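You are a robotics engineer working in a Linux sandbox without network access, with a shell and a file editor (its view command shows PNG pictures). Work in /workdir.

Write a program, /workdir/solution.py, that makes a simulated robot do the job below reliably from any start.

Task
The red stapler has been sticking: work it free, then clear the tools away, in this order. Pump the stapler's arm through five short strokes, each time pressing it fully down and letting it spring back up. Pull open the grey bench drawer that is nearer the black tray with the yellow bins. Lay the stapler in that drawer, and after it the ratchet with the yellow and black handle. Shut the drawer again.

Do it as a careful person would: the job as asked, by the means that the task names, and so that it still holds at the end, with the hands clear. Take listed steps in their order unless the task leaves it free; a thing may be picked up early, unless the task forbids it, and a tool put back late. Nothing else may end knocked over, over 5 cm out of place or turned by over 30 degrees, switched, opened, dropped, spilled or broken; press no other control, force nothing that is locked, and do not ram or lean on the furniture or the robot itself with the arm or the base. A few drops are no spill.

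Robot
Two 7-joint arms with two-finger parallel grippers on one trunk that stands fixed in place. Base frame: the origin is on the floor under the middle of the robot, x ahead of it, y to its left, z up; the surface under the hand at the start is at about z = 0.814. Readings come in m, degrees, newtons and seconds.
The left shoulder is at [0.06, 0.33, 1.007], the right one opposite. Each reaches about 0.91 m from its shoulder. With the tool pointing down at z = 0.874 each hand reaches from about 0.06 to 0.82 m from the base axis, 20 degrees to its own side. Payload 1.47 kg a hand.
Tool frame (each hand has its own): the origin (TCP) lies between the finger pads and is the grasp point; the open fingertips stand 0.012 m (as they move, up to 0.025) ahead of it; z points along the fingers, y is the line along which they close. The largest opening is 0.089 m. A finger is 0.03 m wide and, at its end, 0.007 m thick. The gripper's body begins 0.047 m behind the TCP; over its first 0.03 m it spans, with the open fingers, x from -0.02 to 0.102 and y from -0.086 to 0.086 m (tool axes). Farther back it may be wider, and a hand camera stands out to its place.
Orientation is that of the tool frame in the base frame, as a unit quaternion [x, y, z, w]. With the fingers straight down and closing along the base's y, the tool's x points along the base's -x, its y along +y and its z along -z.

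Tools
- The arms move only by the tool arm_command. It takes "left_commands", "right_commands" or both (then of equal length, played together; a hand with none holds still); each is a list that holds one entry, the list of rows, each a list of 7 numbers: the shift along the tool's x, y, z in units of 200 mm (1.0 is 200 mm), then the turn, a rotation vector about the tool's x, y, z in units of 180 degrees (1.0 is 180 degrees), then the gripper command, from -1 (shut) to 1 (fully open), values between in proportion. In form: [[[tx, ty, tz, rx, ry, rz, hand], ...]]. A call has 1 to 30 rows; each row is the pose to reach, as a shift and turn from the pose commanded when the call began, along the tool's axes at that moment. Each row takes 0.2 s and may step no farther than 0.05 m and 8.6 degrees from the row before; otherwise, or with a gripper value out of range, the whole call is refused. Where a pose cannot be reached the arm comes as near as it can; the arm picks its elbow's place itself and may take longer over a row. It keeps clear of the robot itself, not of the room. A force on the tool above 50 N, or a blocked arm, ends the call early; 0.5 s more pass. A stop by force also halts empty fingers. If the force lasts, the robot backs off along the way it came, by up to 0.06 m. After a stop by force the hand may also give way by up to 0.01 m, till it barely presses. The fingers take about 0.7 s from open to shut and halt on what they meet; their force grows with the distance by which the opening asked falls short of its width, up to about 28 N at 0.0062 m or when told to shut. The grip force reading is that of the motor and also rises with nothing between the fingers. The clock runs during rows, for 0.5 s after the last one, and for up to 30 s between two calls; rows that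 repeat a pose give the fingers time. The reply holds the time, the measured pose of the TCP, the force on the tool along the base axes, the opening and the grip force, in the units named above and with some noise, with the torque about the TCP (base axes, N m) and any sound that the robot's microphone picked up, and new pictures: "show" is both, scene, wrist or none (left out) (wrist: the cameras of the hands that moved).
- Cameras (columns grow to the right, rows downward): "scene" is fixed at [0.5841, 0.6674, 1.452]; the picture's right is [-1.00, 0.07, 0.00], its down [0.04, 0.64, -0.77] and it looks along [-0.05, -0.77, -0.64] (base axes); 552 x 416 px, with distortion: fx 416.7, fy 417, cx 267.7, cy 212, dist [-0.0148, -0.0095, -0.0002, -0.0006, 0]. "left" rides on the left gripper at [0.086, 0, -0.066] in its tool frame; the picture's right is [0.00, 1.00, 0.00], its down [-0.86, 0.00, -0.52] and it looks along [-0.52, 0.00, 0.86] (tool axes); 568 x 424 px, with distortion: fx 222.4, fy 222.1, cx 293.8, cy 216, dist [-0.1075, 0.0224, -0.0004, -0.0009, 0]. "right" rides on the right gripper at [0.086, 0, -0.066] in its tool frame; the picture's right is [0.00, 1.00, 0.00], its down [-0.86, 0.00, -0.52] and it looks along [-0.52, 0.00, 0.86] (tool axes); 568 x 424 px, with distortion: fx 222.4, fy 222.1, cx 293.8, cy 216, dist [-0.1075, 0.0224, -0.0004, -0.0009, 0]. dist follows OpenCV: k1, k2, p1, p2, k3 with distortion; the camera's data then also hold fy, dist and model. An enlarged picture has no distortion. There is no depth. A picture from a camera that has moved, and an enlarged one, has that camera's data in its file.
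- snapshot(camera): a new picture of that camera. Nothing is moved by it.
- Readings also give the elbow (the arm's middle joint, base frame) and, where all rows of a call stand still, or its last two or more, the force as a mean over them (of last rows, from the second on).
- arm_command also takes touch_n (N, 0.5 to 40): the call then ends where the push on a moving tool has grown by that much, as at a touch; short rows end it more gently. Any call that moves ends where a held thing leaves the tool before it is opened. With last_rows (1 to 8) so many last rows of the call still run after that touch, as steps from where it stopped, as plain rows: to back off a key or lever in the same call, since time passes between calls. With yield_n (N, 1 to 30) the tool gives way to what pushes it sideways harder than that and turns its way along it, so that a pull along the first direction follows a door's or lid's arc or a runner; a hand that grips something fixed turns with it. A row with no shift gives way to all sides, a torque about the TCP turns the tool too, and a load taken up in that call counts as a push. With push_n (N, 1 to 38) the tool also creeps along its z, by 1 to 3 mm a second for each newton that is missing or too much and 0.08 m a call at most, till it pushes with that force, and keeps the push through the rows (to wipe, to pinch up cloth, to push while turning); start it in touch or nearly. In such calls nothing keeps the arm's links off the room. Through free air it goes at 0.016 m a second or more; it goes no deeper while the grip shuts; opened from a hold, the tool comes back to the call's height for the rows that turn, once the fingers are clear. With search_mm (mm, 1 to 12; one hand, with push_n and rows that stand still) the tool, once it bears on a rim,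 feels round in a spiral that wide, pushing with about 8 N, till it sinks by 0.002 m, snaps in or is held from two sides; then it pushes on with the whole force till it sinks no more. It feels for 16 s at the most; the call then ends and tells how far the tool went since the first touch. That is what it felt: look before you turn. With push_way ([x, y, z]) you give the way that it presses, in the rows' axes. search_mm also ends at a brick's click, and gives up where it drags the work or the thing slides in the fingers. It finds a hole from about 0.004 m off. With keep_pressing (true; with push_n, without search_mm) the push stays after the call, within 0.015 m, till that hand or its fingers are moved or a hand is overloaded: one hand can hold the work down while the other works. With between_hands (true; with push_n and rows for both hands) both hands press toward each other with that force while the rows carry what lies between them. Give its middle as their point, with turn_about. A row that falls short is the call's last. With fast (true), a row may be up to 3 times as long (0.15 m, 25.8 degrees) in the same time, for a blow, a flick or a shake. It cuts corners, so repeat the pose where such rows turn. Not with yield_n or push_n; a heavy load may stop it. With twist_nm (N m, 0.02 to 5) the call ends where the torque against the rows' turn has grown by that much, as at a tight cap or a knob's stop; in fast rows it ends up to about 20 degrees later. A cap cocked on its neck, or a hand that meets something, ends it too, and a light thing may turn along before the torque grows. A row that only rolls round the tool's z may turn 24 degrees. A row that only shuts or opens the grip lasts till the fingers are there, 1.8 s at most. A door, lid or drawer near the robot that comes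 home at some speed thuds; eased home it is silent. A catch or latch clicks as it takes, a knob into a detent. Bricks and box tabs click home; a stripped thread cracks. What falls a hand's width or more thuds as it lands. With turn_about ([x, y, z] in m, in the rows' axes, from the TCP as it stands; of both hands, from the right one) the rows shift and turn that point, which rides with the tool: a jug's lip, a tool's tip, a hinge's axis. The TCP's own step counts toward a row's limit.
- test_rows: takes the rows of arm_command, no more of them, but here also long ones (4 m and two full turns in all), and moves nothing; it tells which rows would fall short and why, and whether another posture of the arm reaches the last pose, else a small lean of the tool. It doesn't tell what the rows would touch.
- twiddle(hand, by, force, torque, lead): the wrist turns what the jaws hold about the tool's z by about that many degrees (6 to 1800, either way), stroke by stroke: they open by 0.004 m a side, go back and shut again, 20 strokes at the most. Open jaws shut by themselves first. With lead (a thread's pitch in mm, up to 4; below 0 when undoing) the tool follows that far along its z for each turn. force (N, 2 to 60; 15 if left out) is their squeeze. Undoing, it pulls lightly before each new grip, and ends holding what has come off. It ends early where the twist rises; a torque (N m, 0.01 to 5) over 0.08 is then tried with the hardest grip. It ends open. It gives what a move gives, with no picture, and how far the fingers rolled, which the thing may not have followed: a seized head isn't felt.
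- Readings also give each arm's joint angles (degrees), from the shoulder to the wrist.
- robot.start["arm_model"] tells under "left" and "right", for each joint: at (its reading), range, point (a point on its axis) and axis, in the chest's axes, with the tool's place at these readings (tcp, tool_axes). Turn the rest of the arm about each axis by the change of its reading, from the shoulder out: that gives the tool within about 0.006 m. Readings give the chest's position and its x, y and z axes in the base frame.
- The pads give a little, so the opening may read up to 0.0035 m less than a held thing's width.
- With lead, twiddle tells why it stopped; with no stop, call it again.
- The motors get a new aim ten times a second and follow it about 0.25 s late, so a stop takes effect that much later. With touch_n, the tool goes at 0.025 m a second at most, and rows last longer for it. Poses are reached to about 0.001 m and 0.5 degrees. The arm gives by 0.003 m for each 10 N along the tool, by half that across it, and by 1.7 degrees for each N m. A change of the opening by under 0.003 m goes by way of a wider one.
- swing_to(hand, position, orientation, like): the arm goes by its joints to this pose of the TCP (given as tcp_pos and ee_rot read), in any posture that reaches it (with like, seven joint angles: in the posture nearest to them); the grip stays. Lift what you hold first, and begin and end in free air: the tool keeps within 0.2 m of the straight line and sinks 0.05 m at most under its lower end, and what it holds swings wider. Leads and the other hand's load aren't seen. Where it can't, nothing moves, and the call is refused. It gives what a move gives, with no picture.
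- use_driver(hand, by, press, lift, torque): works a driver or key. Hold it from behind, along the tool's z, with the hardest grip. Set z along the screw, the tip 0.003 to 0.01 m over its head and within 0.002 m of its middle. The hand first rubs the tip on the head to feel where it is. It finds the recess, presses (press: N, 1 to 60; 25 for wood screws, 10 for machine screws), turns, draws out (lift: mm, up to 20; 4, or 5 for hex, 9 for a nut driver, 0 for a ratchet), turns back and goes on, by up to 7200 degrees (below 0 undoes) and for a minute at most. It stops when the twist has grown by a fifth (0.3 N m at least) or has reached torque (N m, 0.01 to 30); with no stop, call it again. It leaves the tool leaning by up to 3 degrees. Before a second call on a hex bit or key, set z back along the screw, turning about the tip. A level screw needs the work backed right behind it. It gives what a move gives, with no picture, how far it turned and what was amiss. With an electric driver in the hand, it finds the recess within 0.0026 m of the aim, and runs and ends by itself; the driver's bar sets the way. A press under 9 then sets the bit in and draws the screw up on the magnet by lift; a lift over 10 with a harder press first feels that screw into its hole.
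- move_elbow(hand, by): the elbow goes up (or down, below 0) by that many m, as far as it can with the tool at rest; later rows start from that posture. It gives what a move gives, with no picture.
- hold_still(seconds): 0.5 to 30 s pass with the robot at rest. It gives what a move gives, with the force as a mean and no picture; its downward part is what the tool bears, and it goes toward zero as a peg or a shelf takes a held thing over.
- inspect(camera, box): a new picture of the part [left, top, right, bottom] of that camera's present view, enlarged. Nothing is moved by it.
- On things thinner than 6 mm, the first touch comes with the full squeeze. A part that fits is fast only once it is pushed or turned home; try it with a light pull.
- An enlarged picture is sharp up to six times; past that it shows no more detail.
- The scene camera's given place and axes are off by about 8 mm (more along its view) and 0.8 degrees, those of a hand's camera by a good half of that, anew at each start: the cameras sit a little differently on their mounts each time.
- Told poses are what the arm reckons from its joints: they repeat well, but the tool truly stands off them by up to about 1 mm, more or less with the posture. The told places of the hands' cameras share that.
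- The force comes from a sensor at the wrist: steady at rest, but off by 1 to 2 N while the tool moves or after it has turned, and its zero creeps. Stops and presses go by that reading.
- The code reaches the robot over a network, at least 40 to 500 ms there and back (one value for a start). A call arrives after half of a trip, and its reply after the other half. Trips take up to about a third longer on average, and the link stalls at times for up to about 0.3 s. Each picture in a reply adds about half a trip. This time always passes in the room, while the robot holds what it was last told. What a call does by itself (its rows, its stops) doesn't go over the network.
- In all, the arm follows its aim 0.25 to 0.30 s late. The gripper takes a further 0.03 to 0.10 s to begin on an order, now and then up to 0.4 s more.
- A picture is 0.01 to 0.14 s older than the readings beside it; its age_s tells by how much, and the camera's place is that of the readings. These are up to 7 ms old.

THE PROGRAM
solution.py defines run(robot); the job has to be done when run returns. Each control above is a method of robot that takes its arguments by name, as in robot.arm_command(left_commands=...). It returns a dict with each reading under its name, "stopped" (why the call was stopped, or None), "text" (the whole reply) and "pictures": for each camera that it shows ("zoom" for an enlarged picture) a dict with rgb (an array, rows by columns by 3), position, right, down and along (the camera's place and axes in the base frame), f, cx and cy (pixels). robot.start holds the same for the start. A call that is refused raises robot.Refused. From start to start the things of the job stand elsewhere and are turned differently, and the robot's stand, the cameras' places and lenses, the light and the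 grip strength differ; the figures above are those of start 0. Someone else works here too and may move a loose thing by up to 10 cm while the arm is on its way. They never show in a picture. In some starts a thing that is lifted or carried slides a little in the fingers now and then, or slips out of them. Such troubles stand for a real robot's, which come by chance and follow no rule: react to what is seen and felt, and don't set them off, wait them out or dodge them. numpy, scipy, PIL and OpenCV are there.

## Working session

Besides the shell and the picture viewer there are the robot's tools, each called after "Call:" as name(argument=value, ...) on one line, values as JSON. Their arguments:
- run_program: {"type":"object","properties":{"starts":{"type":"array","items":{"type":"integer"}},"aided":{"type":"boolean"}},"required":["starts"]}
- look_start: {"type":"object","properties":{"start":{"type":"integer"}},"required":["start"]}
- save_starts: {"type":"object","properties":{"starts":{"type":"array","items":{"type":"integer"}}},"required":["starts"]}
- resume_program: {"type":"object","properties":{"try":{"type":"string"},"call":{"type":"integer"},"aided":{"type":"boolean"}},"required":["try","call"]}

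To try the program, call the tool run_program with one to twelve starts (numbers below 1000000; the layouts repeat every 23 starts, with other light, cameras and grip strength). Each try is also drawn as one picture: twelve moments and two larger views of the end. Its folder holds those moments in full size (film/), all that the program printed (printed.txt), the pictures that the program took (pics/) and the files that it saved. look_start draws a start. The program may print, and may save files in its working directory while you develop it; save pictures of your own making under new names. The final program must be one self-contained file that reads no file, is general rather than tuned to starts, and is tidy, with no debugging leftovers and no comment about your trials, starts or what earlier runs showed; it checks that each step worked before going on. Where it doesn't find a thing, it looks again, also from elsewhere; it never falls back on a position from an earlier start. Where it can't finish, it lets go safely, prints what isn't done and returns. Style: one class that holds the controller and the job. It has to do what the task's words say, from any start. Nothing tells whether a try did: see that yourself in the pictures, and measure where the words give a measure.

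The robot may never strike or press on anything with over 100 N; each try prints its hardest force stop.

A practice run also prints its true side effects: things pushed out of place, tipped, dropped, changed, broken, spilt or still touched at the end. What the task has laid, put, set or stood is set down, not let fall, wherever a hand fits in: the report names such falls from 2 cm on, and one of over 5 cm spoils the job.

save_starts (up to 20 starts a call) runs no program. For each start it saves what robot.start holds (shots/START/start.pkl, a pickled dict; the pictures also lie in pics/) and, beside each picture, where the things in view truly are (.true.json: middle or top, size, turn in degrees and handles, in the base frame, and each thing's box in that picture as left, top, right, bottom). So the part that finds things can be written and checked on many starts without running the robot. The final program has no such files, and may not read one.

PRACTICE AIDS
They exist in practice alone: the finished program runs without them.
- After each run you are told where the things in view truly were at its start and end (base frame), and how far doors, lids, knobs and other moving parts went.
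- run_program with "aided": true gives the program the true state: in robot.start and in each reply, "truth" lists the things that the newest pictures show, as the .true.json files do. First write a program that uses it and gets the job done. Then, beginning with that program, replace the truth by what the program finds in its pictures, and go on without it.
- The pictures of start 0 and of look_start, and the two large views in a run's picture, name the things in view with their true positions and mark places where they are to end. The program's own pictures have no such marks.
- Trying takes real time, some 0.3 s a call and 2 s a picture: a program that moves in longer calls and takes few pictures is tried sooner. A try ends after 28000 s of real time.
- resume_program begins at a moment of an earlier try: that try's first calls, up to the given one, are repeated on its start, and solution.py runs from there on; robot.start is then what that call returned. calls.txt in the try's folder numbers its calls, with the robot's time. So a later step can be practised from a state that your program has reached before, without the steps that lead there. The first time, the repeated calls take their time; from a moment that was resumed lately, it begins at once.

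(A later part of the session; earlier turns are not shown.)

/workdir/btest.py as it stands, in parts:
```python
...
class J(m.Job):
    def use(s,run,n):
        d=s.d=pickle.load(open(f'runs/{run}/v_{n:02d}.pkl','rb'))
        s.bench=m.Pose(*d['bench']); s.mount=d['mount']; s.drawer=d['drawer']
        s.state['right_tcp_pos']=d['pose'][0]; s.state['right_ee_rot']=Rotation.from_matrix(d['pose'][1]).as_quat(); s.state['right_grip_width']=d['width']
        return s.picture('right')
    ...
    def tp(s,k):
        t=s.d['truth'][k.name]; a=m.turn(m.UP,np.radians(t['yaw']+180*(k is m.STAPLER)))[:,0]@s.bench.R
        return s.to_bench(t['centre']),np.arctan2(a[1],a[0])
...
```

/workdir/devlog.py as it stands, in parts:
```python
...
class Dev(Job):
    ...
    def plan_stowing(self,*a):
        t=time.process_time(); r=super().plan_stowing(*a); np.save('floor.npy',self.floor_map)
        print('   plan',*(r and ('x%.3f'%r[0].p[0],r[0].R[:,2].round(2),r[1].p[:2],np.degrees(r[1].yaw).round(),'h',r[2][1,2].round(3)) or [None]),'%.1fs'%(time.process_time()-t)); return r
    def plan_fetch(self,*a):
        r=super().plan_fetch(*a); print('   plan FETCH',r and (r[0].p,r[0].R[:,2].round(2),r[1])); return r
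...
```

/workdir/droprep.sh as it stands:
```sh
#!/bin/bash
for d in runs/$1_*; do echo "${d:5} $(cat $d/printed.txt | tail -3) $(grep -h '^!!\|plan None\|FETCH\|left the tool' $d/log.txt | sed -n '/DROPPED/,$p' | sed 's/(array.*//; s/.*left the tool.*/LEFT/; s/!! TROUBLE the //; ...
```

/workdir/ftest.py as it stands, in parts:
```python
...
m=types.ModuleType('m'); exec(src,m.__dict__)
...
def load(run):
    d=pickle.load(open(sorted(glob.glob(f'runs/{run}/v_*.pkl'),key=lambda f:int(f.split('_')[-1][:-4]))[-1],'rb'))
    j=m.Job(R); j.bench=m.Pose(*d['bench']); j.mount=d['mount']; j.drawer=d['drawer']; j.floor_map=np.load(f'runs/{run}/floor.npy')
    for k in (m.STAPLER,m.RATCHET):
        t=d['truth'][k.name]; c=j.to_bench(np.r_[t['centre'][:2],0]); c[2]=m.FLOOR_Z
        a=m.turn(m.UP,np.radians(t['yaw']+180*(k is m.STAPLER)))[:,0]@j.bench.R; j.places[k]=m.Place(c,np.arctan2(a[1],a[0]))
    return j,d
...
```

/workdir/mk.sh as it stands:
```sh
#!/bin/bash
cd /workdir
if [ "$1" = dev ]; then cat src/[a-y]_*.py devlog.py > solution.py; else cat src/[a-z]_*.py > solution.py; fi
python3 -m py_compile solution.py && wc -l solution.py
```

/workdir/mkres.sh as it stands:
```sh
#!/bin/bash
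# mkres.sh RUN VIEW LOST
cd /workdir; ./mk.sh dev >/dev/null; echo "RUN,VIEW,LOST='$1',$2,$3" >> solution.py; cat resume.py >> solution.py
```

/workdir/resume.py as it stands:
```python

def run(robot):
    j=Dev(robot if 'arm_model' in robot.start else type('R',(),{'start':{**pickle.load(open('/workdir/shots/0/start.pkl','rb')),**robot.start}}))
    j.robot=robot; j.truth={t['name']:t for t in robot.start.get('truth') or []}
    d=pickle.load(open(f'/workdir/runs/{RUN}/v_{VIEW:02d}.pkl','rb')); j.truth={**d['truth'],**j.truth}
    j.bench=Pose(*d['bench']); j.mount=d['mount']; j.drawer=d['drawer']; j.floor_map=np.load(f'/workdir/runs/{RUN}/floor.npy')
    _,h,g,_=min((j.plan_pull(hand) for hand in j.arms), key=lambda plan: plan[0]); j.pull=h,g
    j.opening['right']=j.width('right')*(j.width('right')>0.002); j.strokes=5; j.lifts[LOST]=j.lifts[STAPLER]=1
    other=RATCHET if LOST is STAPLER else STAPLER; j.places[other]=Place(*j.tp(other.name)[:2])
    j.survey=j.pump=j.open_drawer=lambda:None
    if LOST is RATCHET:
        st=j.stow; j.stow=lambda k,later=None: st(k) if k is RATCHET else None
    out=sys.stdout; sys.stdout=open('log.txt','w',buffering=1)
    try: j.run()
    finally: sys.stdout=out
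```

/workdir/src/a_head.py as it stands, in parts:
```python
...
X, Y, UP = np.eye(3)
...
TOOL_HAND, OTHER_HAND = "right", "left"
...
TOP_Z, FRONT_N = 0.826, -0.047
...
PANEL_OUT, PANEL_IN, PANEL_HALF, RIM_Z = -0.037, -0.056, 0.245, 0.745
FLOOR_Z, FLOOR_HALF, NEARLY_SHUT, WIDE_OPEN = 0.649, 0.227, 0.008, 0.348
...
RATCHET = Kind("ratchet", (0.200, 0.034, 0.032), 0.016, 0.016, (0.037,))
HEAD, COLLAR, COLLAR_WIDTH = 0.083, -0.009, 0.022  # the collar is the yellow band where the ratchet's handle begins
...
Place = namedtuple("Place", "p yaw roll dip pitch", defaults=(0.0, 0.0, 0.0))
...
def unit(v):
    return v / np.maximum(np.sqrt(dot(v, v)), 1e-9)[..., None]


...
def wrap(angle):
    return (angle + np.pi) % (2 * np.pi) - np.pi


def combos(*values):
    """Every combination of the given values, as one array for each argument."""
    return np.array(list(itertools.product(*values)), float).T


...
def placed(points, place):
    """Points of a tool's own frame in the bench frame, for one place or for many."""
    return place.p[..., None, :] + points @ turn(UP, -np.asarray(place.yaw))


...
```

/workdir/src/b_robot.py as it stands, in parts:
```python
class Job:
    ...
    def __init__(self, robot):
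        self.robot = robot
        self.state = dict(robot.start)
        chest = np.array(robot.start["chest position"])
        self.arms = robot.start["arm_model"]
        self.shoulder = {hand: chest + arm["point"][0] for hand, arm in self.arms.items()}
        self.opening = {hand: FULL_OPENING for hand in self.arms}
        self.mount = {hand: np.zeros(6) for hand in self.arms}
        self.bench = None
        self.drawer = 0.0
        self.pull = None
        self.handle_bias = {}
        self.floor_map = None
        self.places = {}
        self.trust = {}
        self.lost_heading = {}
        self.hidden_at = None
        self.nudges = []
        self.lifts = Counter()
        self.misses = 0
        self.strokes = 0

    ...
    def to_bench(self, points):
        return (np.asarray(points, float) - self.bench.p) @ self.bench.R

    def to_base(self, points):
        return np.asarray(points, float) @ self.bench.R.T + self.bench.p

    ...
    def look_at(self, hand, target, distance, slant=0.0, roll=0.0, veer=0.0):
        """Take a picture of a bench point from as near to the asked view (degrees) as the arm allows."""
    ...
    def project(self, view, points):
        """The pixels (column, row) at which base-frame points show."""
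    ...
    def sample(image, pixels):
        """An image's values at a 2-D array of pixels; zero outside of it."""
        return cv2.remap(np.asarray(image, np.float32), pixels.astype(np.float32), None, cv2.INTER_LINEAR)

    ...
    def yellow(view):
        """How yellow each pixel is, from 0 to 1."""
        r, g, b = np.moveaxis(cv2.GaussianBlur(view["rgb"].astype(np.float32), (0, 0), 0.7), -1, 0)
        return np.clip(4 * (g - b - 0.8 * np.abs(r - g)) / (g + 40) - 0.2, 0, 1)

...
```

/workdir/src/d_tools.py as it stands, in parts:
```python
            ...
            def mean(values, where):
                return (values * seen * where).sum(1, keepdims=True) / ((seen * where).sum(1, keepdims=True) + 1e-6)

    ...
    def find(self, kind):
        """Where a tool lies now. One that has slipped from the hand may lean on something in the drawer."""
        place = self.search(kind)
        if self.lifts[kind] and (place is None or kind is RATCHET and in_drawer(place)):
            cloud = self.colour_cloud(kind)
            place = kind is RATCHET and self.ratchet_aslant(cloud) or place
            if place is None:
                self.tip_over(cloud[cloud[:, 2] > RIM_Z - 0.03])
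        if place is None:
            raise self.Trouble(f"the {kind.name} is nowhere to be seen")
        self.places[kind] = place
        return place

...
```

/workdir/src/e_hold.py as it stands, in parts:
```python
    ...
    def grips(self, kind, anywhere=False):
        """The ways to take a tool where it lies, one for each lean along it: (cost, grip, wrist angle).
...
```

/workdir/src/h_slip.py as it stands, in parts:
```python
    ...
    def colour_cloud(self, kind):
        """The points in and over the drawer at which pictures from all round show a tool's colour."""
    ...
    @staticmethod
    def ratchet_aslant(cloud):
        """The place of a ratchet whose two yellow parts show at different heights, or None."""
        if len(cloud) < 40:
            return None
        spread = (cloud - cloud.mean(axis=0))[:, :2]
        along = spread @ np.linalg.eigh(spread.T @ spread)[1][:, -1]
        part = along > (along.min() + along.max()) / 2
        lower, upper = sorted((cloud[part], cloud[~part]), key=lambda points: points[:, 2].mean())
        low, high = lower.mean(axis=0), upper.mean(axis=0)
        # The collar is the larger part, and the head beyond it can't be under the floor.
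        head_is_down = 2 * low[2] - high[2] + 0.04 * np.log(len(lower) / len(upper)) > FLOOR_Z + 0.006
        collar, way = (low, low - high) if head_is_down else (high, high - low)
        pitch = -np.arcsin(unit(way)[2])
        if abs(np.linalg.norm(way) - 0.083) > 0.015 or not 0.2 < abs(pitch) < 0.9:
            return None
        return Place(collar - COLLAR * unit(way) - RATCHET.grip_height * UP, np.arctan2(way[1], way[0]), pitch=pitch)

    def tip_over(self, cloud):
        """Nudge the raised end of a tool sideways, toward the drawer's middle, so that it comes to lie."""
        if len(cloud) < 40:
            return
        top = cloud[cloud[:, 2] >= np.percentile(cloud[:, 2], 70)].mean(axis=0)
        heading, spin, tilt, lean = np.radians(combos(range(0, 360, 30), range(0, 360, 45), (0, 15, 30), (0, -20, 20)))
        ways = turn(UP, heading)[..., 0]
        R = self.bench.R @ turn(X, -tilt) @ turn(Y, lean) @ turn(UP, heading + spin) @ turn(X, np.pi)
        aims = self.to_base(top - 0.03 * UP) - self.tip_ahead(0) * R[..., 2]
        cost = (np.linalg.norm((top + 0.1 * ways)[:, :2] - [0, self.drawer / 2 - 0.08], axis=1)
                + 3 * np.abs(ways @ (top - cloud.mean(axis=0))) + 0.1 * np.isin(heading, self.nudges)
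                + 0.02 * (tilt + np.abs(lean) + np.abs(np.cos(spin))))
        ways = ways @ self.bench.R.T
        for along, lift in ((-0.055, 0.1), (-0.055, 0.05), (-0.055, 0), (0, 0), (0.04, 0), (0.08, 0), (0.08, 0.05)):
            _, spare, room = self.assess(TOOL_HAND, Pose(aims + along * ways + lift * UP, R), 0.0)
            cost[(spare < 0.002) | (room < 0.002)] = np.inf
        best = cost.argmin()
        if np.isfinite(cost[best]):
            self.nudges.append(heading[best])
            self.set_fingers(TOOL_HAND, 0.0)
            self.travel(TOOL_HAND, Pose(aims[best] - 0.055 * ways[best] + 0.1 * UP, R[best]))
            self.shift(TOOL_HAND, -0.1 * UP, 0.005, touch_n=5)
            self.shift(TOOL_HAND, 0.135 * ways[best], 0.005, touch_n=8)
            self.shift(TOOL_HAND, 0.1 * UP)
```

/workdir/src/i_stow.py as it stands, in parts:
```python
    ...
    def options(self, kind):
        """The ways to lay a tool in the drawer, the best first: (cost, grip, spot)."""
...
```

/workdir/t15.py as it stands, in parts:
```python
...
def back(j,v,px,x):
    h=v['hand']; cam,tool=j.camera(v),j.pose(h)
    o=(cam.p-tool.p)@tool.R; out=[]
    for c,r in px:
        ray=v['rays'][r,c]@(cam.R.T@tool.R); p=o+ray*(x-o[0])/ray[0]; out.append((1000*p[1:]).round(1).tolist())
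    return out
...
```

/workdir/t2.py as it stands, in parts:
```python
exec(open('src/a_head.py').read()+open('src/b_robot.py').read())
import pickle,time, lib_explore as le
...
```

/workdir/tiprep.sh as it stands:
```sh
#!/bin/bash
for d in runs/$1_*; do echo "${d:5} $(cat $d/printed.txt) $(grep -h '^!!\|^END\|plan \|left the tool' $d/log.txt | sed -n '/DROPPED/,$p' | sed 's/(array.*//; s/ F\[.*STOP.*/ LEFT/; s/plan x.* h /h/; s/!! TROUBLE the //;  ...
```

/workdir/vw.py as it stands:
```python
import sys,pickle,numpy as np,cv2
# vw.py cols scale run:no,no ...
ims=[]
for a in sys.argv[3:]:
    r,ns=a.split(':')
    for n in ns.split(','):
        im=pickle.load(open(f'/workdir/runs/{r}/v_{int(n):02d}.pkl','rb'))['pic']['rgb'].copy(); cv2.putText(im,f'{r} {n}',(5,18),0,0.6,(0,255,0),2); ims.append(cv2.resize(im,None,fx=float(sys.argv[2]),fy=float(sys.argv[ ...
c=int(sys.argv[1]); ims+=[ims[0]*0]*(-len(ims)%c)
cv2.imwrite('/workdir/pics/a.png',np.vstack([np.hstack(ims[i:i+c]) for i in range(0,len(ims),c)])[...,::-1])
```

Call:
run_program(starts=[300,302,304,306,313,317], aided=true)

```text
start 300: the program ran to its end; ended at 718 s after 370 calls; force stops 0; side effects: ratchet was dropped, not set down; stapler was dropped, not set down; stapler was let fall 22 cm into its place; ratchet was let fall 24 cm into its place; picture: runs/044_start300/film.png
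truly, at the start (base frame, m): stapler arm middle [0.722, -0.348, 0.867], turned to -0.0 degrees (shut 0.0, open 9.0); right bench drawer middle [0.945, -0.053, 0.679], slid to 0.0 (shut 0.0, open 0.36); stapler middle [0.723, -0.348, 0.842], turned 172.0 degrees; ratchet middle [0.627, -0.21, 0.842], turned 38.0 degrees; parts bin middle [0.449, -0.638, 0.877], turned -134.0 degrees; parts bin middle [0.568, -0.521, 0.877], turned -135.0 degrees
truly, at the end (base frame, m): stapler arm middle [0.585, 0.027, 0.67], turned to -0.0 degrees (shut 0.0, open 9.0); right bench drawer middle [0.7, 0.192, 0.679], slid to 0.3471 (shut 0.0, open 0.36); stapler middle [0.585, 0.019, 0.694], turned -43.0 degrees; bench drawer2 top [0.765, 0.128, 0.649], turned -135.0 degrees; ratchet middle [0.594, 0.076, 0.668], turned -41.0 degrees; tare key middle [0.829, -0.051, 0.869], slid to -0.0 (shut 0.0, open 0.002); scale power key middle [0.857, -0.023, 0.869], slid to -0.0 (shut 0.0, open 0.002); pliers middle [0.616, 0.106, 0.657], turned -141.0 degrees; hex key middle [0.55, 0.172, 0.651], turned -135.0 degrees; cross screwdriver middle [0.748, 0.271, 0.664], turned -138.0 degrees; spanner middle [0.706, 0.328, 0.653], turned -132.0 degrees; parts scale middle [0.983, -0.042, 0.863], turned -135.0 degrees
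truly, parts that move: stapler arm turns from 0 (shut) to 9 (open) degrees: -0 at the start, -0 to 1.8 on the way, -0 at the end; right bench drawer slides from 0 (shut) to 360 (open) mm: 0 at the start, 0 to 347.1 on the way, 347.1 at the end; tare key slides from 0 (shut) to 2 (open) mm: -0 at the start, -0 to -0 on the way, -0 at the end; scale power key slides from 0 (shut) to 2 (open) mm: -0 at the start, -0 to -0 on the way, -0 at the end; remote power key slides from 0 (shut) to 2 (open) mm: -0 at the start, -0 to -0 on the way, -0 at the end; down key slides from 0 (shut) to 2 (open) mm: -0 at the start, -0 to -0 on the way, -0 at the end; lift key slides from 0 (shut) to 2 (open) mm: -0 at the start, -0 to -0 on the way, -0 at the end; come key slides from 0 (shut) to 2 (open) mm: -0 at the start, -0 to -0 on the way, -0 at the end

start 302: the program ran to its end; ended at 1191 s after 669 calls; force stops 0; side effects: ratchet was dropped, not set down; ratchet was let fall 11 cm into its place; picture: runs/044_start302/film.png
truly, at the start (base frame, m): stapler arm middle [0.628, -0.317, 0.867], turned to -0.0 degrees (shut 0.0, open 9.0); right bench drawer middle [0.875, -0.053, 0.679], slid to 0.0 (shut 0.0, open 0.36); stapler middle [0.628, -0.318, 0.842], turned 74.0 degrees; ratchet middle [0.798, -0.505, 0.842], turned 86.0 degrees; parts bin middle [0.497, -0.521, 0.877], turned -135.0 degrees
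truly, at the end (base frame, m): stapler arm middle [0.567, 0.05, 0.673], turned to -0.0 degrees (shut 0.0, open 9.0); right bench drawer middle [0.63, 0.192, 0.679], slid to 0.3461 (shut 0.0, open 0.36); stapler middle [0.577, 0.072, 0.678], turned -27.0 degrees; bench drawer2 top [0.695, 0.127, 0.649], turned -135.0 degrees; ratchet middle [0.598, -0.067, 0.734], turned 66.0 degrees; tare key middle [0.758, -0.051, 0.869], slid to -0.0 (shut 0.0, open 0.002); scale power key middle [0.787, -0.023, 0.869], slid to -0.0 (shut 0.0, open 0.002); pliers middle [0.545, 0.107, 0.657], turned -136.0 degrees; parts scale middle [0.912, -0.042, 0.863], turned -135.0 degrees; hex key middle [0.48, 0.172, 0.651], turned -135.0 degrees; parts bin middle [0.497, -0.521, 0.877], turned -135.0 degrees
truly, parts that move: stapler arm turns from 0 (shut) to 9 (open) degrees: -0 at the start, -0 to -0 on the way, -0 at the end; right bench drawer slides from 0 (shut) to 360 (open) mm: 0 at the start, 0 to 346.1 on the way, 346.1 at the end; tare key slides from 0 (shut) to 2 (open) mm: -0 at the start, -0 to -0 on the way, -0 at the end; scale power key slides from 0 (shut) to 2 (open) mm: -0 at the start, -0 to -0 on the way, -0 at the end; remote power key slides from 0 (shut) to 2 (open) mm: -0 at the start, -0 to -0 on the way, -0 at the end; down key slides from 0 (shut) to 2 (open) mm: -0 at the start, -0 to -0 on the way, -0 at the end; come key slides from 0 (shut) to 2 (open) mm: -0 at the start, -0 to -0 on the way, -0 at the end; lift key slides from 0 (shut) to 2 (open) mm: -0 at the start, -0 to -0 on the way, -0 at the end

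start 304: the program ran to its end; ended at 714 s after 431 calls; force stops 0; side effects: ratchet was dropped, not set down; ratchet was let fall 21 cm into its place; picture: runs/044_start304/film.png
truly, at the start (base frame, m): stapler arm middle [0.631, -0.367, 0.867], turned to -0.0 degrees (shut 0.0, open 9.0); right bench drawer middle [0.91, -0.088, 0.679], slid to 0.0 (shut 0.0, open 0.36); stapler middle [0.632, -0.366, 0.842], turned -122.0 degrees; ratchet middle [0.757, -0.467, 0.842], turned 146.0 degrees; parts bin middle [0.414, -0.674, 0.877], turned -134.0 degrees; parts bin middle [0.533, -0.556, 0.877], turned -135.0 degrees
truly, at the end (base frame, m): stapler arm middle [0.639, 0.006, 0.667], turned to -0.0 degrees (shut 0.0, open 9.0); right bench drawer middle [0.665, 0.157, 0.679], slid to 0.3471 (shut 0.0, open 0.36); stapler middle [0.64, -0.019, 0.668], turned 178.0 degrees; bench drawer2 top [0.729, 0.092, 0.649], turned -135.0 degrees; ratchet middle [0.693, -0.062, 0.665], turned -167.0 degrees; scale power key middle [0.822, -0.058, 0.869], slid to -0.0 (shut 0.0, open 0.002); tare key middle [0.794, -0.086, 0.869], slid to -0.0 (shut 0.0, open 0.002); pliers middle [0.58, 0.071, 0.657], turned -131.0 degrees; hex key middle [0.515, 0.137, 0.651], turned -135.0 degrees; cross screwdriver middle [0.713, 0.236, 0.664], turned -138.0 degrees; spanner middle [0.671, 0.292, 0.653], turned -132.0 degrees; parts scale middle [0.948, -0.078, 0.863], turned -135.0 degrees
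truly, parts that move: stapler arm turns from 0 (shut) to 9 (open) degrees: -0 at the start, -0 to 3.3 on the way, -0 at the end; right bench drawer slides from 0 (shut) to 360 (open) mm: 0 at the start, 0 to 347.2 on the way, 347.1 at the end; tare key slides from 0 (shut) to 2 (open) mm: -0 at the start, -0 to -0 on the way, -0 at the end; scale power key slides from 0 (shut) to 2 (open) mm: -0 at the start, -0 to -0 on the way, -0 at the end; remote power key slides from 0 (shut) to 2 (open) mm: -0 at the start, -0 to -0 on the way, -0 at the end; down key slides from 0 (shut) to 2 (open) mm: -0 at the start, -0 to -0 on the way, -0 at the end; lift key slides from 0 (shut) to 2 (open) mm: -0 at the start, -0 to -0 on the way, -0 at the end; come key slides from 0 (shut) to 2 (open) mm: -0 at the start, -0 to -0 on the way, -0 at the end

start 306: the program ran to its end; ended at 841 s after 456 calls; force stops 0; side effects: ratchet was dropped, not set down; stapler was dropped, not set down; stapler was let fall 18 cm into its place; ratchet was let fall 18 cm into its place; picture: runs/044_start306/film.png
truly, at the start (base frame, m): stapler arm middle [0.749, -0.349, 0.867], turned to -0.0 degrees (shut 0.0, open 9.0); right bench drawer middle [0.839, -0.088, 0.679], slid to 0.0 (shut 0.0, open 0.36); stapler middle [0.75, -0.35, 0.842], turned 139.0 degrees; ratchet middle [0.656, -0.401, 0.842], turned 137.0 degrees
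truly, at the end (base frame, m): stapler arm middle [0.499, -0.009, 0.669], turned to -0.0 degrees (shut 0.0, open 9.0); right bench drawer middle [0.594, 0.157, 0.679], slid to 0.3468 (shut 0.0, open 0.36); stapler middle [0.5, -0.016, 0.694], turned -41.0 degrees; bench drawer2 top [0.659, 0.092, 0.649], turned -135.0 degrees; ratchet middle [0.516, -0.067, 0.701], turned -43.0 degrees; tare key middle [0.723, -0.086, 0.869], slid to -0.0 (shut 0.0, open 0.002); scale power key middle [0.751, -0.058, 0.869], slid to -0.0 (shut 0.0, open 0.002); pliers middle [0.508, 0.071, 0.657], turned -134.0 degrees; hex key middle [0.444, 0.137, 0.651], turned -135.0 degrees; cross screwdriver middle [0.643, 0.236, 0.664], turned -138.0 degrees; spanner middle [0.6, 0.292, 0.653], turned -132.0 degrees; parts scale middle [0.877, -0.078, 0.863], turned -135.0 degrees
truly, parts that move: stapler arm turns from 0 (shut) to 9 (open) degrees: -0 at the start, -0 to -0 on the way, -0 at the end; right bench drawer slides from 0 (shut) to 360 (open) mm: 0 at the start, 0 to 347.2 on the way, 346.8 at the end; tare key slides from 0 (shut) to 2 (open) mm: -0 at the start, -0 to -0 on the way, -0 at the end; scale power key slides from 0 (shut) to 2 (open) mm: -0 at the start, -0 to -0 on the way, -0 at the end; remote power key slides from 0 (shut) to 2 (open) mm: -0 at the start, -0 to -0 on the way, -0 at the end; down key slides from 0 (shut) to 2 (open) mm: -0 at the start, -0 to -0 on the way, -0 at the end; lift key slides from 0 (shut) to 2 (open) mm: -0 at the start, -0 to -0 on the way, -0 at the end; come key slides from 0 (shut) to 2 (open) mm: -0 at the start, -0 to -0 on the way, -0 at the end

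start 313: the program ran to its end; ended at 365 s after 171 calls; force stops 0; side effects: ratchet was dropped, not set down; stapler was dropped, not set down; stapler was let fall 21 cm into its place; ratchet was let fall 20 cm into its place; picture: runs/044_start313/film.png
truly, at the start (base frame, m): stapler arm middle [0.782, -0.193, 0.867], turned to -0.0 degrees (shut 0.0, open 9.0); right bench drawer middle [0.945, 0.018, 0.679], slid to 0.0 (shut 0.0, open 0.36); stapler middle [0.783, -0.194, 0.842], turned 145.0 degrees; ratchet middle [0.709, -0.387, 0.842], turned 146.0 degrees; parts bin middle [0.568, -0.45, 0.877], turned -135.0 degrees
truly, at the end (base frame, m): stapler arm middle [0.695, 0.129, 0.69], turned to -0.0 degrees (shut 0.0, open 9.0); right bench drawer middle [0.703, 0.26, 0.679], slid to 0.3429 (shut 0.0, open 0.36); stapler middle [0.696, 0.129, 0.665], turned -150.0 degrees; bench drawer2 top [0.768, 0.195, 0.649], turned -135.0 degrees; ratchet middle [0.646, 0.16, 0.674], turned -110.0 degrees; tare key middle [0.829, 0.019, 0.869], slid to -0.0 (shut 0.0, open 0.002); scale power key middle [0.857, 0.048, 0.869], slid to -0.0 (shut 0.0, open 0.002); parts scale middle [0.983, 0.028, 0.863], turned -135.0 degrees; pliers middle [0.62, 0.172, 0.657], turned -133.0 degrees; hex key middle [0.554, 0.24, 0.651], turned -135.0 degrees; cross screwdriver middle [0.751, 0.339, 0.664], turned -138.0 degrees
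truly, parts that move: stapler arm turns from 0 (shut) to 9 (open) degrees: -0 at the start, -0 to -0 on the way, -0 at the end; right bench drawer slides from 0 (shut) to 360 (open) mm: 0 at the start, 0 to 342.9 on the way, 342.9 at the end; tare key slides from 0 (shut) to 2 (open) mm: -0 at the start, -0 to -0 on the way, -0 at the end; scale power key slides from 0 (shut) to 2 (open) mm: -0 at the start, -0 to -0 on the way, -0 at the end; remote power key slides from 0 (shut) to 2 (open) mm: -0 at the start, -0 to -0 on the way, -0 at the end; down key slides from 0 (shut) to 2 (open) mm: -0 at the start, -0 to -0 on the way, -0 at the end; lift key slides from 0 (shut) to 2 (open) mm: -0 at the start, -0 to -0 on the way, -0 at the end; come key slides from 0 (shut) to 2 (open) mm: -0 at the start, -0 to -0 on the way, -0 at the end

start 317: the program ran to its end; ended at 607 s after 325 calls; force stops 0; side effects: stapler was dropped, not set down; ratchet was dropped, not set down; stapler was let fall 24 cm into its place; ratchet was let fall 29 cm into its place; picture: runs/044_start317/film.png
truly, at the start (base frame, m): stapler arm middle [0.721, -0.077, 0.867], turned to -0.0 degrees (shut 0.0, open 9.0); right bench drawer middle [0.875, 0.018, 0.679], slid to 0.0 (shut 0.0, open 0.36); stapler middle [0.72, -0.076, 0.842], turned -52.0 degrees; ratchet middle [0.692, -0.37, 0.842], turned 53.0 degrees; parts bin middle [0.378, -0.568, 0.877], turned -134.0 degrees; parts bin middle [0.497, -0.45, 0.877], turned -135.0 degrees; tablet holder middle [0.548, -1.041, 0.912], slid to -0.0 (shut 0.0, open 0.06); tare key middle [0.758, 0.019, 0.869], slid to -0.0 (shut 0.0, open 0.002)
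truly, at the end (base frame, m): stapler arm middle [0.641, 0.128, 0.69], turned to -0.0 degrees (shut 0.0, open 9.0); right bench drawer middle [0.631, 0.262, 0.679], slid to 0.3451 (shut 0.0, open 0.36); stapler middle [0.641, 0.126, 0.665], turned 62.0 degrees; bench drawer2 top [0.695, 0.197, 0.649], turned -135.0 degrees; ratchet middle [0.515, 0.237, 0.665], turned -120.0 degrees; pliers middle [0.545, 0.175, 0.657], turned -131.0 degrees; hex key middle [0.481, 0.241, 0.651], turned -135.0 degrees; tare key middle [0.758, 0.019, 0.869], slid to -0.0 (shut 0.0, open 0.002); scale power key middle [0.787, 0.048, 0.869], slid to -0.0 (shut 0.0, open 0.002); cross screwdriver middle [0.679, 0.34, 0.664], turned -138.0 degrees; spanner middle [0.637, 0.398, 0.653], turned -132.0 degrees
truly, parts that move: stapler arm turns from 0 (shut) to 9 (open) degrees: -0 at the start, -0 to 7.2 on the way, -0 at the end; right bench drawer slides from 0 (shut) to 360 (open) mm: 0 at the start, 0 to 345.4 on the way, 345.1 at the end; tablet holder slides from 0 (shut) to 60 (open) mm: -0 at the start, -0 to -0 on the way, -0 at the end; tare key slides from 0 (shut) to 2 (open) mm: -0 at the start, -0 to -0 on the way, -0 at the end; scale power key slides from 0 (shut) to 2 (open) mm: -0 at the start, -0 to -0 on the way, -0 at the end; down key slides from 0 (shut) to 2 (open) mm: -0 at the start, -0 to -0 on the way, -0 at the end; remote power key slides from 0 (shut) to 2 (open) mm: -0 at the start, -0 to -0 on the way, -0 at the end; come key slides from 0 (shut) to 2 (open) mm: -0 at the start, -0 to -0 on the way, -0 at the end
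```

```bash
cd /workdir && ./droprep.sh 044 | sed 's/\(nudge [0-9]*;\)\{3,\}/nudge..;/' | cut -c1-420
```

```text
044_start300  
 S [-0.198 0.107 0.654] 97.0 tilt 158 top 0.737;nudge..; FAIL tilt 158
 R [-0.17 0.014 0.646] 26.0 tilt 37 top 0.792;ASLANT 34.0 err [-1. 0. 0.] 1.0; laid tilt 21;ASLANT -14.0 err [ 1. 2. -4.] 0.0
 R [-0.157 0.138 0.648] -86.0 tilt 91 top 0.688;miss;miss; plan FETCH None;miss;miss; STAYS tilt 91
044_start302  
 S [-0.176 0.09 0.656] 99.0 tilt 163 top 0.732;nudge..; FAIL tilt 163;LEFT;REFUSED arm_command row 1 steps farther than a row can; nothing moved; laid tilt 0
 R [-0.073 0.157 0.649] -103.0 tilt 180 top 0.683;LEFT; laid tilt 127
 R [-0.128 0.027 0.646] 37.0 tilt 91 top 0.683; laid tilt 91;ASLANT 14.0 err [ 4. -4. 2.] -2.0
 R [-0.213 0.002 0.637] 16.0 tilt 124 top 0.823;nudge 286 [0.] -> [-0.21 -0.01 0.64] 23.0 tilt 90;nudge 123 [0.] -> [-0.21 -0.01 0.64] 20.0 tilt 100;nudge 177 [0.] -> [-0.21 -0.01 0.64] 22.0 tilt 91;nudge 162 [0.] -> [-0.21 -0.01 0.64] 22.0 tilt 90;nudge 164 [0.] -> [-0.21 -0.01 0.64] 22.0 tilt 86;nudge 169 [0.] -> [-0.21 -0.01 0.64] 21.0 tilt 86;nudge 163 [0.] -> [-0.21 -0.01 0.64] 21.0 tilt 83; FAIL tilt 83
044_start304  
 S [-0.197 -0.04 0.804] 37.0 tilt 20 top 0.876;nudge..; FAIL tilt 175
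 R [-0.135 -0.028 0.646] 148.0 tilt 91 top 0.683;nudge..; FAIL tilt 91
044_start306  
 S [-0.188 0.089 0.655] 94.0 tilt 163 top 0.732;nudge 45 [330.] -> [-0.19 0.09 0.66] 94.0 tilt 163;nudge 45 [0.] -> [-0.19 0.09 0.66] 94.0 tilt 163;nudge 44 [300.] -> [-0.19 0.09 0.66] 94.0 tilt 163;nudge 44 [30.] -> [-0.19 0.09 0.66] 94.0 tilt 163;nudge 46 [270.] -> [-0.19 0.09 0.66] 94.0 tilt 163;nudge 38; FAIL tilt 163
 R [-0.215 0.044 0.635] -88.0 tilt 122 top 0.768;ASLANT 24.0 err [ 5. -4. 2.] 2.0; plan FETCH None; plan None 0.3s;hand can't take the R from where it lies to the drawer;ASLANT 24.0 err [ 5. -4. 2.] 2.0; plan FETCH None; plan None 0.2s;hand can't take the R from where it lies to the drawer;ASLANT 23.0 err [ 5. -5. 3.] 2.0; plan FETCH None; plan None 0.3s;hand can't take the R from where it lies to the drawer;ASLANT 2
044_start313  
 S [-0.121 0.052 0.649] -29.0 tilt 0 top 0.681; laid tilt 0
 S [-0.111 0.046 0.649] -23.0 tilt 0 top 0.681; laid tilt 0
 R [-0.112 0.114 0.647] -155.0 tilt 91 top 0.702; plan FETCH ;R is no longer where it was; plan FETCH None; plan None 0.3s; STAYS tilt 91
044_start317  
 S [-0.093 0.027 0.648] 61.0 tilt 91 top 0.687; laid tilt 91
 S [-0.113 0.06 0.648] -108.0 tilt 7 top 0.697; laid tilt 0
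 R [-0.216 0.047 0.638] 20.0 tilt 109 top 0.83;ASLANT 50.0 err [ 7. -1. 9.] -1.0;R was not felt to bear on the drawer's floor; laid tilt 91
 R [-0.097 0.199 0.637] -161.0 tilt 126 top 0.686; laid tilt 126
 R [-0.206 -0.053 0.823] -100.0 tilt 1 top 0.858; laid tilt 0
 R [-0.185 -0.057 0.823] -130.0 tilt 1 top 0.858; laid tilt 0
```

```bash
cd /workdir && grep -B3 -A1 REFUSED runs/044_start302/log.txt | cut -c1-110; cat tiprep.sh; grep -l "nudge\|tip_over" runs/0[23]*/log.txt | wc -l; for f in $(grep -l "tip_over" runs/0[23]*/log.txt); do echo "$f $(grep -h '^!!' $f | sed 's/!! //; s/TROUBLE the //; /nowhere/d; /did not get to/d; s/(array.*//; s/  */ /g' | cut -c1-75 | paste -sd';' | cut -c1-330)"; done
```

```text
   see 97 holds_well ratchet [-0.3746 -0.4627  0.826 ] 41 roll 0.0 dip 0.00 trust 0.60 err [-0.2  1.7  0. ] -0
223 t405.8 r carry/drop_on n19 [-0.3134 -0.3625  0.9005] F[-0.1, 0.6, 0.5] M[-0.06, -0.02, 0.0] w0.0 q[4, 44, 
      in hand [119. -23.  65.] tilt 0 z [0.826, 0.858] arm -0.0 gf 22.2
!! REFUSED arm_command row 1 steps farther than a row can; nothing moved
225 t409.5 r look_at/travel n15 [-0.4025 -0.1302  1.0828] F[-0.1, 0.1, 0.2] M[-0.02, 0.0, 0.0] w0.0 q[15, -19,
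#!/bin/bash
for d in runs/$1_*; do echo "${d:5} $(cat $d/printed.txt) $(grep -h '^!!\|^END\|plan \|left the tool' $d/log.txt | sed -n '/DROPPED/,$p' | sed 's/(array.*//; s/ F\[.*STOP.*/ LEFT/; s/plan x.* h /h/; s/!! TROUBLE the //; s/!! DROPPED stapler//; s/ratchet \[.*//; s/stapler did not get to the drawer//; s/  */ /g' | paste -sd';')"; done
4
runs/035_start323/log.txt aslant 199 0.784;nudge [90.] -> [-0.104 0.019 0.635] -101.0 tilt 120 top 0.769;aslant 213 0.779;nudge [330.] -> [-0.045 -0.009 0.637] -145.0 tilt 126 top 0.686
runs/036_start322/log.txt DROPPED stapler at [-0.16 0.03] -> [-0.155 -0.021 0.648] -123.0 tilt 91 top;aslant 40 0.774;nudge [330.] -> [-0.155 -0.021 0.648] -123.0 tilt 91 top 0.687;aslant 40 0.774;nudge [0.] -> [-0.155 -0.021 0.648] -123.0 tilt 91 top 0.687;aslant 40 0.769;nudge [0.] -> [-0.155 -0.021 0.648] -123.0 tilt 91 top 0.687;aslant 40 0.769;nudge
```

```bash
cd /workdir && python3 - <<'P'
import pickle,glob,os
a=[]
for r in ('044_start300','044_start302','044_start304','044_start306'):
    N=len(glob.glob(f'runs/{r}/v_*.pkl')); ns=[n for n in range(N) if 'colour_cloud' in pickle.load(open(f'runs/{r}/v_{n:02d}.pkl','rb'))['tag']]
    a.append(f'{r}:{ns[0]}')
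    if r in('044_start304','044_start306'): a.append(f'{r}:{ns[-3]}')
print(a); os.system('python3 vw.py 3 0.8 '+' '.join(a))
P
```

```text
['044_start300:21', '044_start302:21', '044_start304:23', '044_start304:191', '044_start306:21', '044_start306:189']
```

View /workdir/pics/a.png

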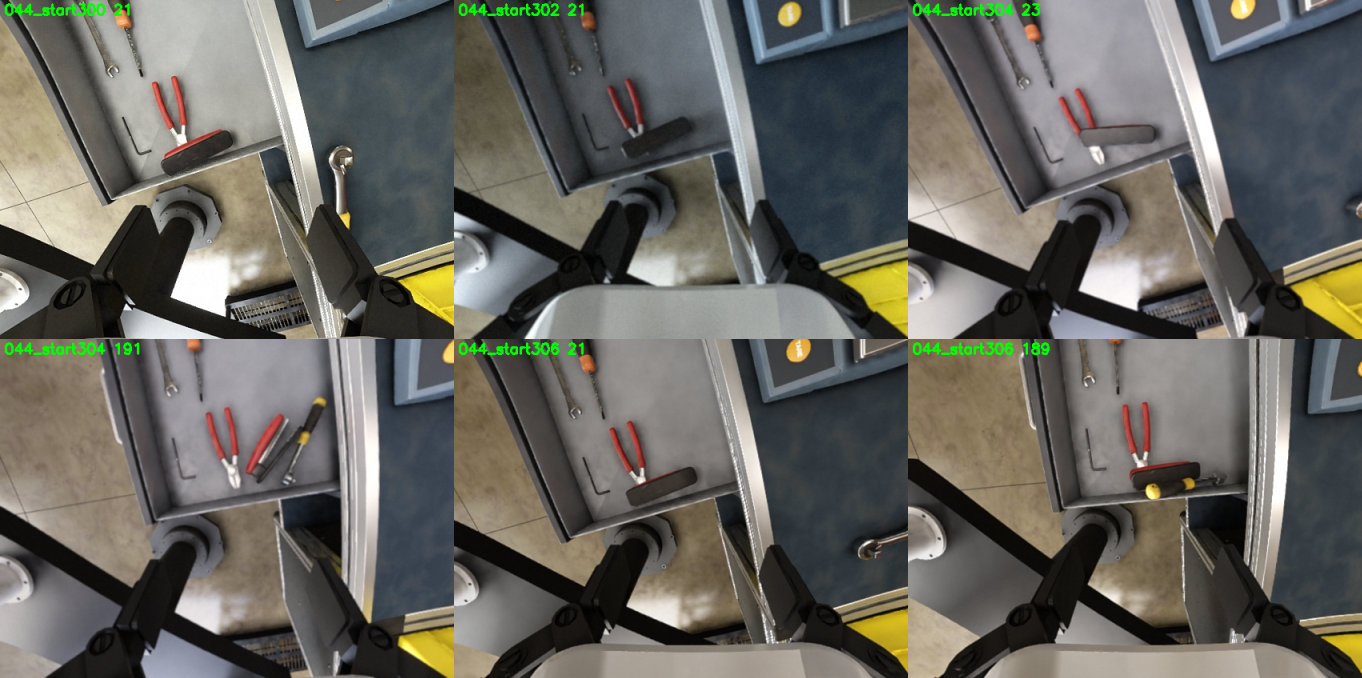

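```bash
cd /workdir && cp -r src src_v5b && python3 - <<'P'
def sub(f,a,b):
    s=open(f).read(); assert s.count(a)==1,(f,a,s.count(a)); open(f,'w').write(s.replace(a,b))
open('src/h_slip.py','w').write('''    # ------------------------------------------------------------------ a tool that has fallen into the drawer

    def yellow_cloud(self, views):
        """The points in and over the drawer at which pictures from all round show yellow."""
        columns = combos(np.arange(-0.28, 0.28, 0.005), np.arange(FRONT_N, self.drawer, 0.005), [0]).T
        points = columns + np.arange(FLOOR_Z - 0.03, TOP_Z + 0.03, 0.005)[:, None, None] * UP
        shown, hidden = np.zeros((2,) + points.shape[:2])
        for view in views:
            pixels = self.project(view, self.to_base(points))
            shown += self.sample(self.yellow(view) > 0.5, pixels)
            hidden += self.sample(~view["free"], pixels)
        votes = np.minimum(shown + hidden * (shown >= 2), len(views))
        return points[votes >= max(len(views) - 1, np.sort(votes, axis=None)[-40])]

    def ratchet_aslant(self, views):
        """The place of a ratchet whose two yellow parts show at different heights, or None."""
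        cloud = self.yellow_cloud(views)
        if len(cloud) < 40:
            return None
        spread = (cloud - cloud.mean(axis=0))[:, :2]
        along = spread @ np.linalg.eigh(spread.T @ spread)[1][:, -1]
        part = along > (along.min() + along.max()) / 2
        lower, upper = sorted((cloud[part], cloud[~part]), key=lambda points: points[:, 2].mean())
        low, high = lower.mean(axis=0), upper.mean(axis=0)
        # The collar is the larger part, and the head beyond it can't be under the floor.
        head_is_down = 2 * low[2] - high[2] + 0.04 * np.log(len(lower) / len(upper)) > FLOOR_Z + 0.006
        collar, way = (low, low - high) if head_is_down else (high, high - low)
        pitch = -np.arcsin(unit(way)[2])
        if abs(np.linalg.norm(way) - 0.083) > 0.015 or not 0.2 < abs(pitch) < 1.2:
            return None
        return Place(collar - COLLAR * unit(way) - RATCHET.grip_height * UP, np.arctan2(way[1], way[0]), pitch=pitch)

    def stapler_on_its_back(self, views):
        """For a stapler whose dark sole is up, the place of an upright one whose grips close on that sole; or None."""
        sole = combos(np.linspace(-0.063, 0.063, 9), (-0.012, 0, 0.012), [0]).T
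        around = np.hstack([combos(np.linspace(-0.06, 0.06, 7), (-0.024, 0.024), [0]),
                            combos((-0.081, 0.081), (-0.012, 0, 0.012), [0])]).T

        def contrast(view, guesses):
            points = self.to_base(placed(np.vstack([sole, around]), Place(guesses[:, :3], guesses[:, 3])))
            light = self.sample(np.log(view["rgb"].max(axis=2) + 8.0), self.project(view, points))
            inner, outer = np.split(light, [len(sole)], axis=1)
            return np.clip(outer - inner.mean(axis=1, keepdims=True), -0.5, 0.5).mean(axis=1) - inner.std(axis=1)

        guesses = combos(np.arange(-0.21, 0.1, 0.008), np.arange(FRONT_N, self.drawer + PANEL_IN, 0.012),
                         [FLOOR_Z + 0.06], np.radians(np.arange(0, 180, 9))).T
        for size in (0.006, 0.006, 0.003, 0.003, 0.0015, 0.0):
            scores = np.median([contrast(view, guesses) for view in views], axis=0)
            best = guesses[scores.argmax()]
            guesses = best + size * combos((-1, 0, 1), (-1, 0, 1), (-2, 0, 2), (-15, 0, 15)).T
        print('      sole',scores.max().round(2),best)
        return Place(best[:3] - 0.035 * UP, best[3]) if scores.max() > 0.25 else None
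''')
sub('src/d_tools.py','''        """Where a tool lies now. One that has slipped from the hand may lean on something in the drawer."""''','''        """Where a tool lies now. One that has slipped into the drawer may lean on something, or lie on its back."""''')
sub('src/d_tools.py','''            cloud = self.colour_cloud(kind)
            place = kind is RATCHET and self.ratchet_aslant(cloud) or place
            if place is None:
                self.tip_over(cloud[cloud[:, 2] > RIM_Z - 0.03])
''','''            views = [self.look_at(TOOL_HAND, [u, n, RIM_Z], 0.32) for u in (-0.17, 0.0) for n in (0.02, 0.13)]
            place = (self.ratchet_aslant if kind is RATCHET else self.stapler_on_its_back)(views) or place
''')
sub('src/a_head.py','        self.nudges = []\n','')
s=open('devlog.py').read()
i=s.index('    def tip_over('); j=s.index('    def ratchet_aslant(')
s=s[:i]+'''    def stapler_on_its_back(self,c):
        r=super().stapler_on_its_back(c); t=self.truth['stapler']
        if r: print('!! ONBACK err',(1000*(r.p+0.019*UP-self.to_bench(t['centre']))).round(),np.degrees(wrap(r.yaw-self.tp('stapler')[1])).round())
        return r
'''+s[j:]
open('devlog.py','w').write(s)
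P
cat > htest.py <<'P'
from btest import *
j=J(R)
for run in sorted(glob.glob('runs/04[34]_*')):
    run=run[5:]; N=len(glob.glob(f'runs/{run}/v_*.pkl')); ns=[n for n in range(N) if 'colour_cloud' in pickle.load(open(f'runs/{run}/v_{n:02d}.pkl','rb'))['tag']]
    last=None
    for i in range(0,len(ns),4):
        j.use(run,ns[i]); t=j.tp(m.STAPLER)
        if last is not None and np.linalg.norm(last-t[0])<0.004: continue
        last=t[0]; print(run,ns[i],j.d['truth']['stapler']['tilt'],t[0],round(t[1]%np.pi,2),end=''); t0=time.time(); p=j.stapler_on_its_back([j.use(run,n) for n in ns[i:i+4]])
print(time.time()-t0)
P
python3 htest.py
```

```text
043_start313 28 91 [-0.103  0.039  0.668] 2.78      sole 0.04 [0.085 0.001 0.712 1.1  ]
043_start314 33 0 [-0.1    0.042  0.665] 0.52      sole 0.09 [-0.082  0.02   0.703  0.539]
043_start315 27 0 [-0.139  0.022  0.665] 1.29      sole 0.06 [ 0.081 -0.022  0.703  1.369]
043_start315 57 0 [-0.134  0.03   0.665] 1.21      sole 0.05 [ 0.068 -0.013  0.73   1.324]
043_start315 80 0 [-0.13   0.027  0.665] 1.19      sole 0.06 [ 0.081 -0.031  0.703  1.414]
043_start316 25 91 [-0.094  0.039  0.668] 0.23      sole 0.08 [ 0.08  -0.008  0.7    1.548]
043_start318 21 0 [-0.12   0.043  0.665] 0.52      sole 0.05 [-0.108  0.016  0.7    0.494]
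043_start320 22 0 [-0.1    0.056  0.665] 2.88      sole 0.06 [ 0.078 -0.011  0.709  1.414]
043_start321 23 165 [-0.176  0.058  0.691] 1.64      sole 0.21 [-0.173  0.056  0.7    1.705]
043_start321 103 93 [-0.171  0.057  0.675] 1.2      sole 0.01 [0.089 0.001 0.718 1.055]
043_start322 21 91 [-0.091  0.041  0.668] 0.73      sole 0.07 [0.083 0.013 0.706 1.324]
044_start300 21 158 [-0.198  0.107  0.695] 1.69      sole 0.3 [-0.205  0.109  0.709  1.705]
044_start300 114 161 [-0.187  0.106  0.696] 1.62      sole 0.05 [ 0.064 -0.022  0.712  1.167]
044_start300 120 158 [-0.199  0.106  0.695] 1.69      sole 0.27 [-0.205  0.109  0.709  1.683]
044_start300 138 160 [-0.202  0.104  0.694] 1.62      sole 0.3 [-0.21   0.106  0.7    1.661]
044_start302 21 163 [-0.176  0.09   0.694] 1.73      sole 0.3 [-0.174  0.089  0.703  1.773]
044_start302 112 161 [-0.173  0.086  0.695] 1.57      sole 0.3 [-0.173  0.083  0.7    1.638]
044_start302 130 163 [-0.18   0.087  0.693] 1.59      sole 0.32 [-0.181  0.082  0.697  1.661]
044_start302 178 101 [-0.122  0.099  0.678] 1.89      sole 0.15 [-0.219  0.077  0.688  1.548]
044_start304 23 175 [-0.16   0.071  0.692] 1.28      sole 0.23 [-0.157  0.073  0.706  1.257]
044_start304 100 91 [-0.143  0.04   0.668] 2.33      sole 0.09 [-0.004  0.284  0.673  0.045]
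044_start306 21 163 [-0.188  0.089  0.693] 1.64      sole 0.2 [-0.186  0.088  0.715  1.638]
044_start313 41 0 [-0.099  0.057  0.665] 2.88      sole 0.07 [ 0.078 -0.019  0.694  1.414]
044_start317 39 0 [-0.091  0.043  0.665] 0.3      sole 0.06 [0.091 0.016 0.7   1.503]
1.1542048454284668Traceback (most recent call last):
  File "<stdin>", line 64, in <module>
  File "<stdin>", line 2, in sub
AssertionError: ('src/a_head.py', '        self.nudges = []\n', 0)
```

```bash
cd /workdir && python3 - <<'P'
def sub(f,a,b):
    s=open(f).read(); assert s.count(a)==1,(f,a,s.count(a)); open(f,'w').write(s.replace(a,b))
sub('src/b_robot.py','        self.nudges = []\n','')
sub('src/h_slip.py',"        print('      sole',scores.max().round(2),best)\n",'')
sub('src/h_slip.py',"scores.max() > 0.25","scores.max() > 0.17")
s=open('devlog.py').read()
i=s.index('    def tip_over('); j=s.index('    def ratchet_aslant(')
s=s[:i]+'''    def stapler_on_its_back(self,c):
        r=super().stapler_on_its_back(c); t=self.truth['stapler']
        if r: print('!! ONBACK err',(1000*(r.p+0.019*UP-self.to_bench(t['centre']))).round(),np.degrees(wrap(r.yaw-self.tp('stapler')[1])).round())
        return r
'''+s[j:]
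open('devlog.py','w').write(s)
P
cat > gtest.py <<'P'
from btest import *
for run,n0 in (('043_start321',23),('044_start300',21),('044_start302',21),('044_start304',23),('044_start306',21)):
    j=J(R); j.floor_map=np.load(f'runs/{run}/floor.npy'); k=m.STAPLER
    j.places[k]=j.stapler_on_its_back([j.use(run,n) for n in range(n0,n0+4)])
    t0=time.time(); G=j.grips(k); O=j.options(k); r=j.plan_stowing(k,None); f=j.plan_fetch(k)
    print(run,j.d['call'],[float(round(c,1)) for c,*_ in G][:4],len(O),r and (r[0].p,r[1].p,r[2][1]),'fetch',f and (f[0].p,f[1]),round(time.time()-t0))
P
python3 gtest.py | sed 's/np.float64//g; s/array//g' | grep -v ways; for s in 300 302 304 306; do grep -m1 -B3 DROPPED runs/044_start$s/log.txt | cut -c1-70; done
```

```text
043_start321 95 [2.2, 2.5, 2.7, 3.2] 600 (([-0.008, -0.002,  0.033]), ([0.02 , 0.057, 0.649]), ([-0.173,  0.056,  0.71 ,  1.705])) fetch None 4
044_start300 74 [5.8, 6.3, 6.3, 6.6] 600 None fetch None 20
044_start302 74 [2.0, 2.3, 2.5, 2.5] 600 (([-0.008, -0.002,  0.033]), ([-0.1  ,  0.057,  0.649]), ([-0.174,  0.089,  0.713,  1.773])) fetch None 7
044_start304 88 [0.6, 0.6, 0.6, 0.9] 600 (([-0.006, -0.001,  0.028]), ([-0.1  ,  0.064,  0.649]), ([-0.157,  0.073,  0.716,  1.257])) fetch (([0.021, 0.   , 0.028]), ([ 0.019, -0.046,  0.   ])) 7
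044_start306 74 [3.2, 3.4, 3.4, 3.4] 600 (([-0.008, -0.002,  0.033]), ([-0.12 ,  0.043,  0.649]), ([-0.186,  0.088,  0.725,  1.638])) fetch (([-0.055, -0.005,  0.033]), ([ 0.  , -0.05,  0.  ])) 5
43 t101.0 r carry/drop_on n10 [-0.1823  0.0276  0.9243] F[0.2, 0.0, 0.
      in hand [-119.  -14.  212.] tilt 158 z [0.654, 0.737] arm -0.0 g
44 t102.7 r drop_on/set_fingers n2 [-0.1823  0.0276  0.9242] F[0.2, 0.
!! DROPPED stapler at [-0.18  0.01] -> [-0.198  0.107  0.654] 97.0 til
43 t93.6 r carry/drop_on n10 [-0.1582  0.0263  0.8967] F[0.1, 0.0, 0.2
      in hand [  3. -69. 203.] tilt 156 z [0.653, 0.735] arm -0.0 gf 0
44 t95.4 r drop_on/set_fingers n2 [-0.1582  0.0265  0.8966] F[-0.2, -0
!! DROPPED stapler at [-0.17  0.02] -> [-0.176  0.09   0.656] 99.0 til
57 t119.7 r carry/drop_on n10 [-0.1851 -0.0346  0.8975] F[0.5, -0.2, -
      in hand [-6. 26. 56.] tilt 0 z [0.826, 0.858] arm -0.0 gf 0.1
58 t121.2 r drop_on/set_fingers n2 [-0.1827 -0.0341  0.9027] F[0.9, 2.
!! DROPPED stapler at [-0.19 -0.05] -> [-0.197 -0.04   0.804] 37.0 til
43 t95.6 r carry/drop_on n10 [-0.1812  0.0257  0.8964] F[0.0, 0.0, 0.1
      in hand [ 63.  14. 203.] tilt 163 z [0.655, 0.732] arm -0.0 gf 0
44 t97.2 r drop_on/set_fingers n2 [-0.1812  0.0257  0.8963] F[-0.1, -0
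!! DROPPED stapler at [-0.18  0.01] -> [-0.188  0.089  0.655] 94.0 til
```

```bash
cd /workdir && sed -i 's/j.strokes=5;/j.strokes=5; j.trust={STAPLER:0.6,RATCHET:0.6};/' resume.py && ./mkres.sh 044_start306 21 STAPLER
```

```text
(no output)
```

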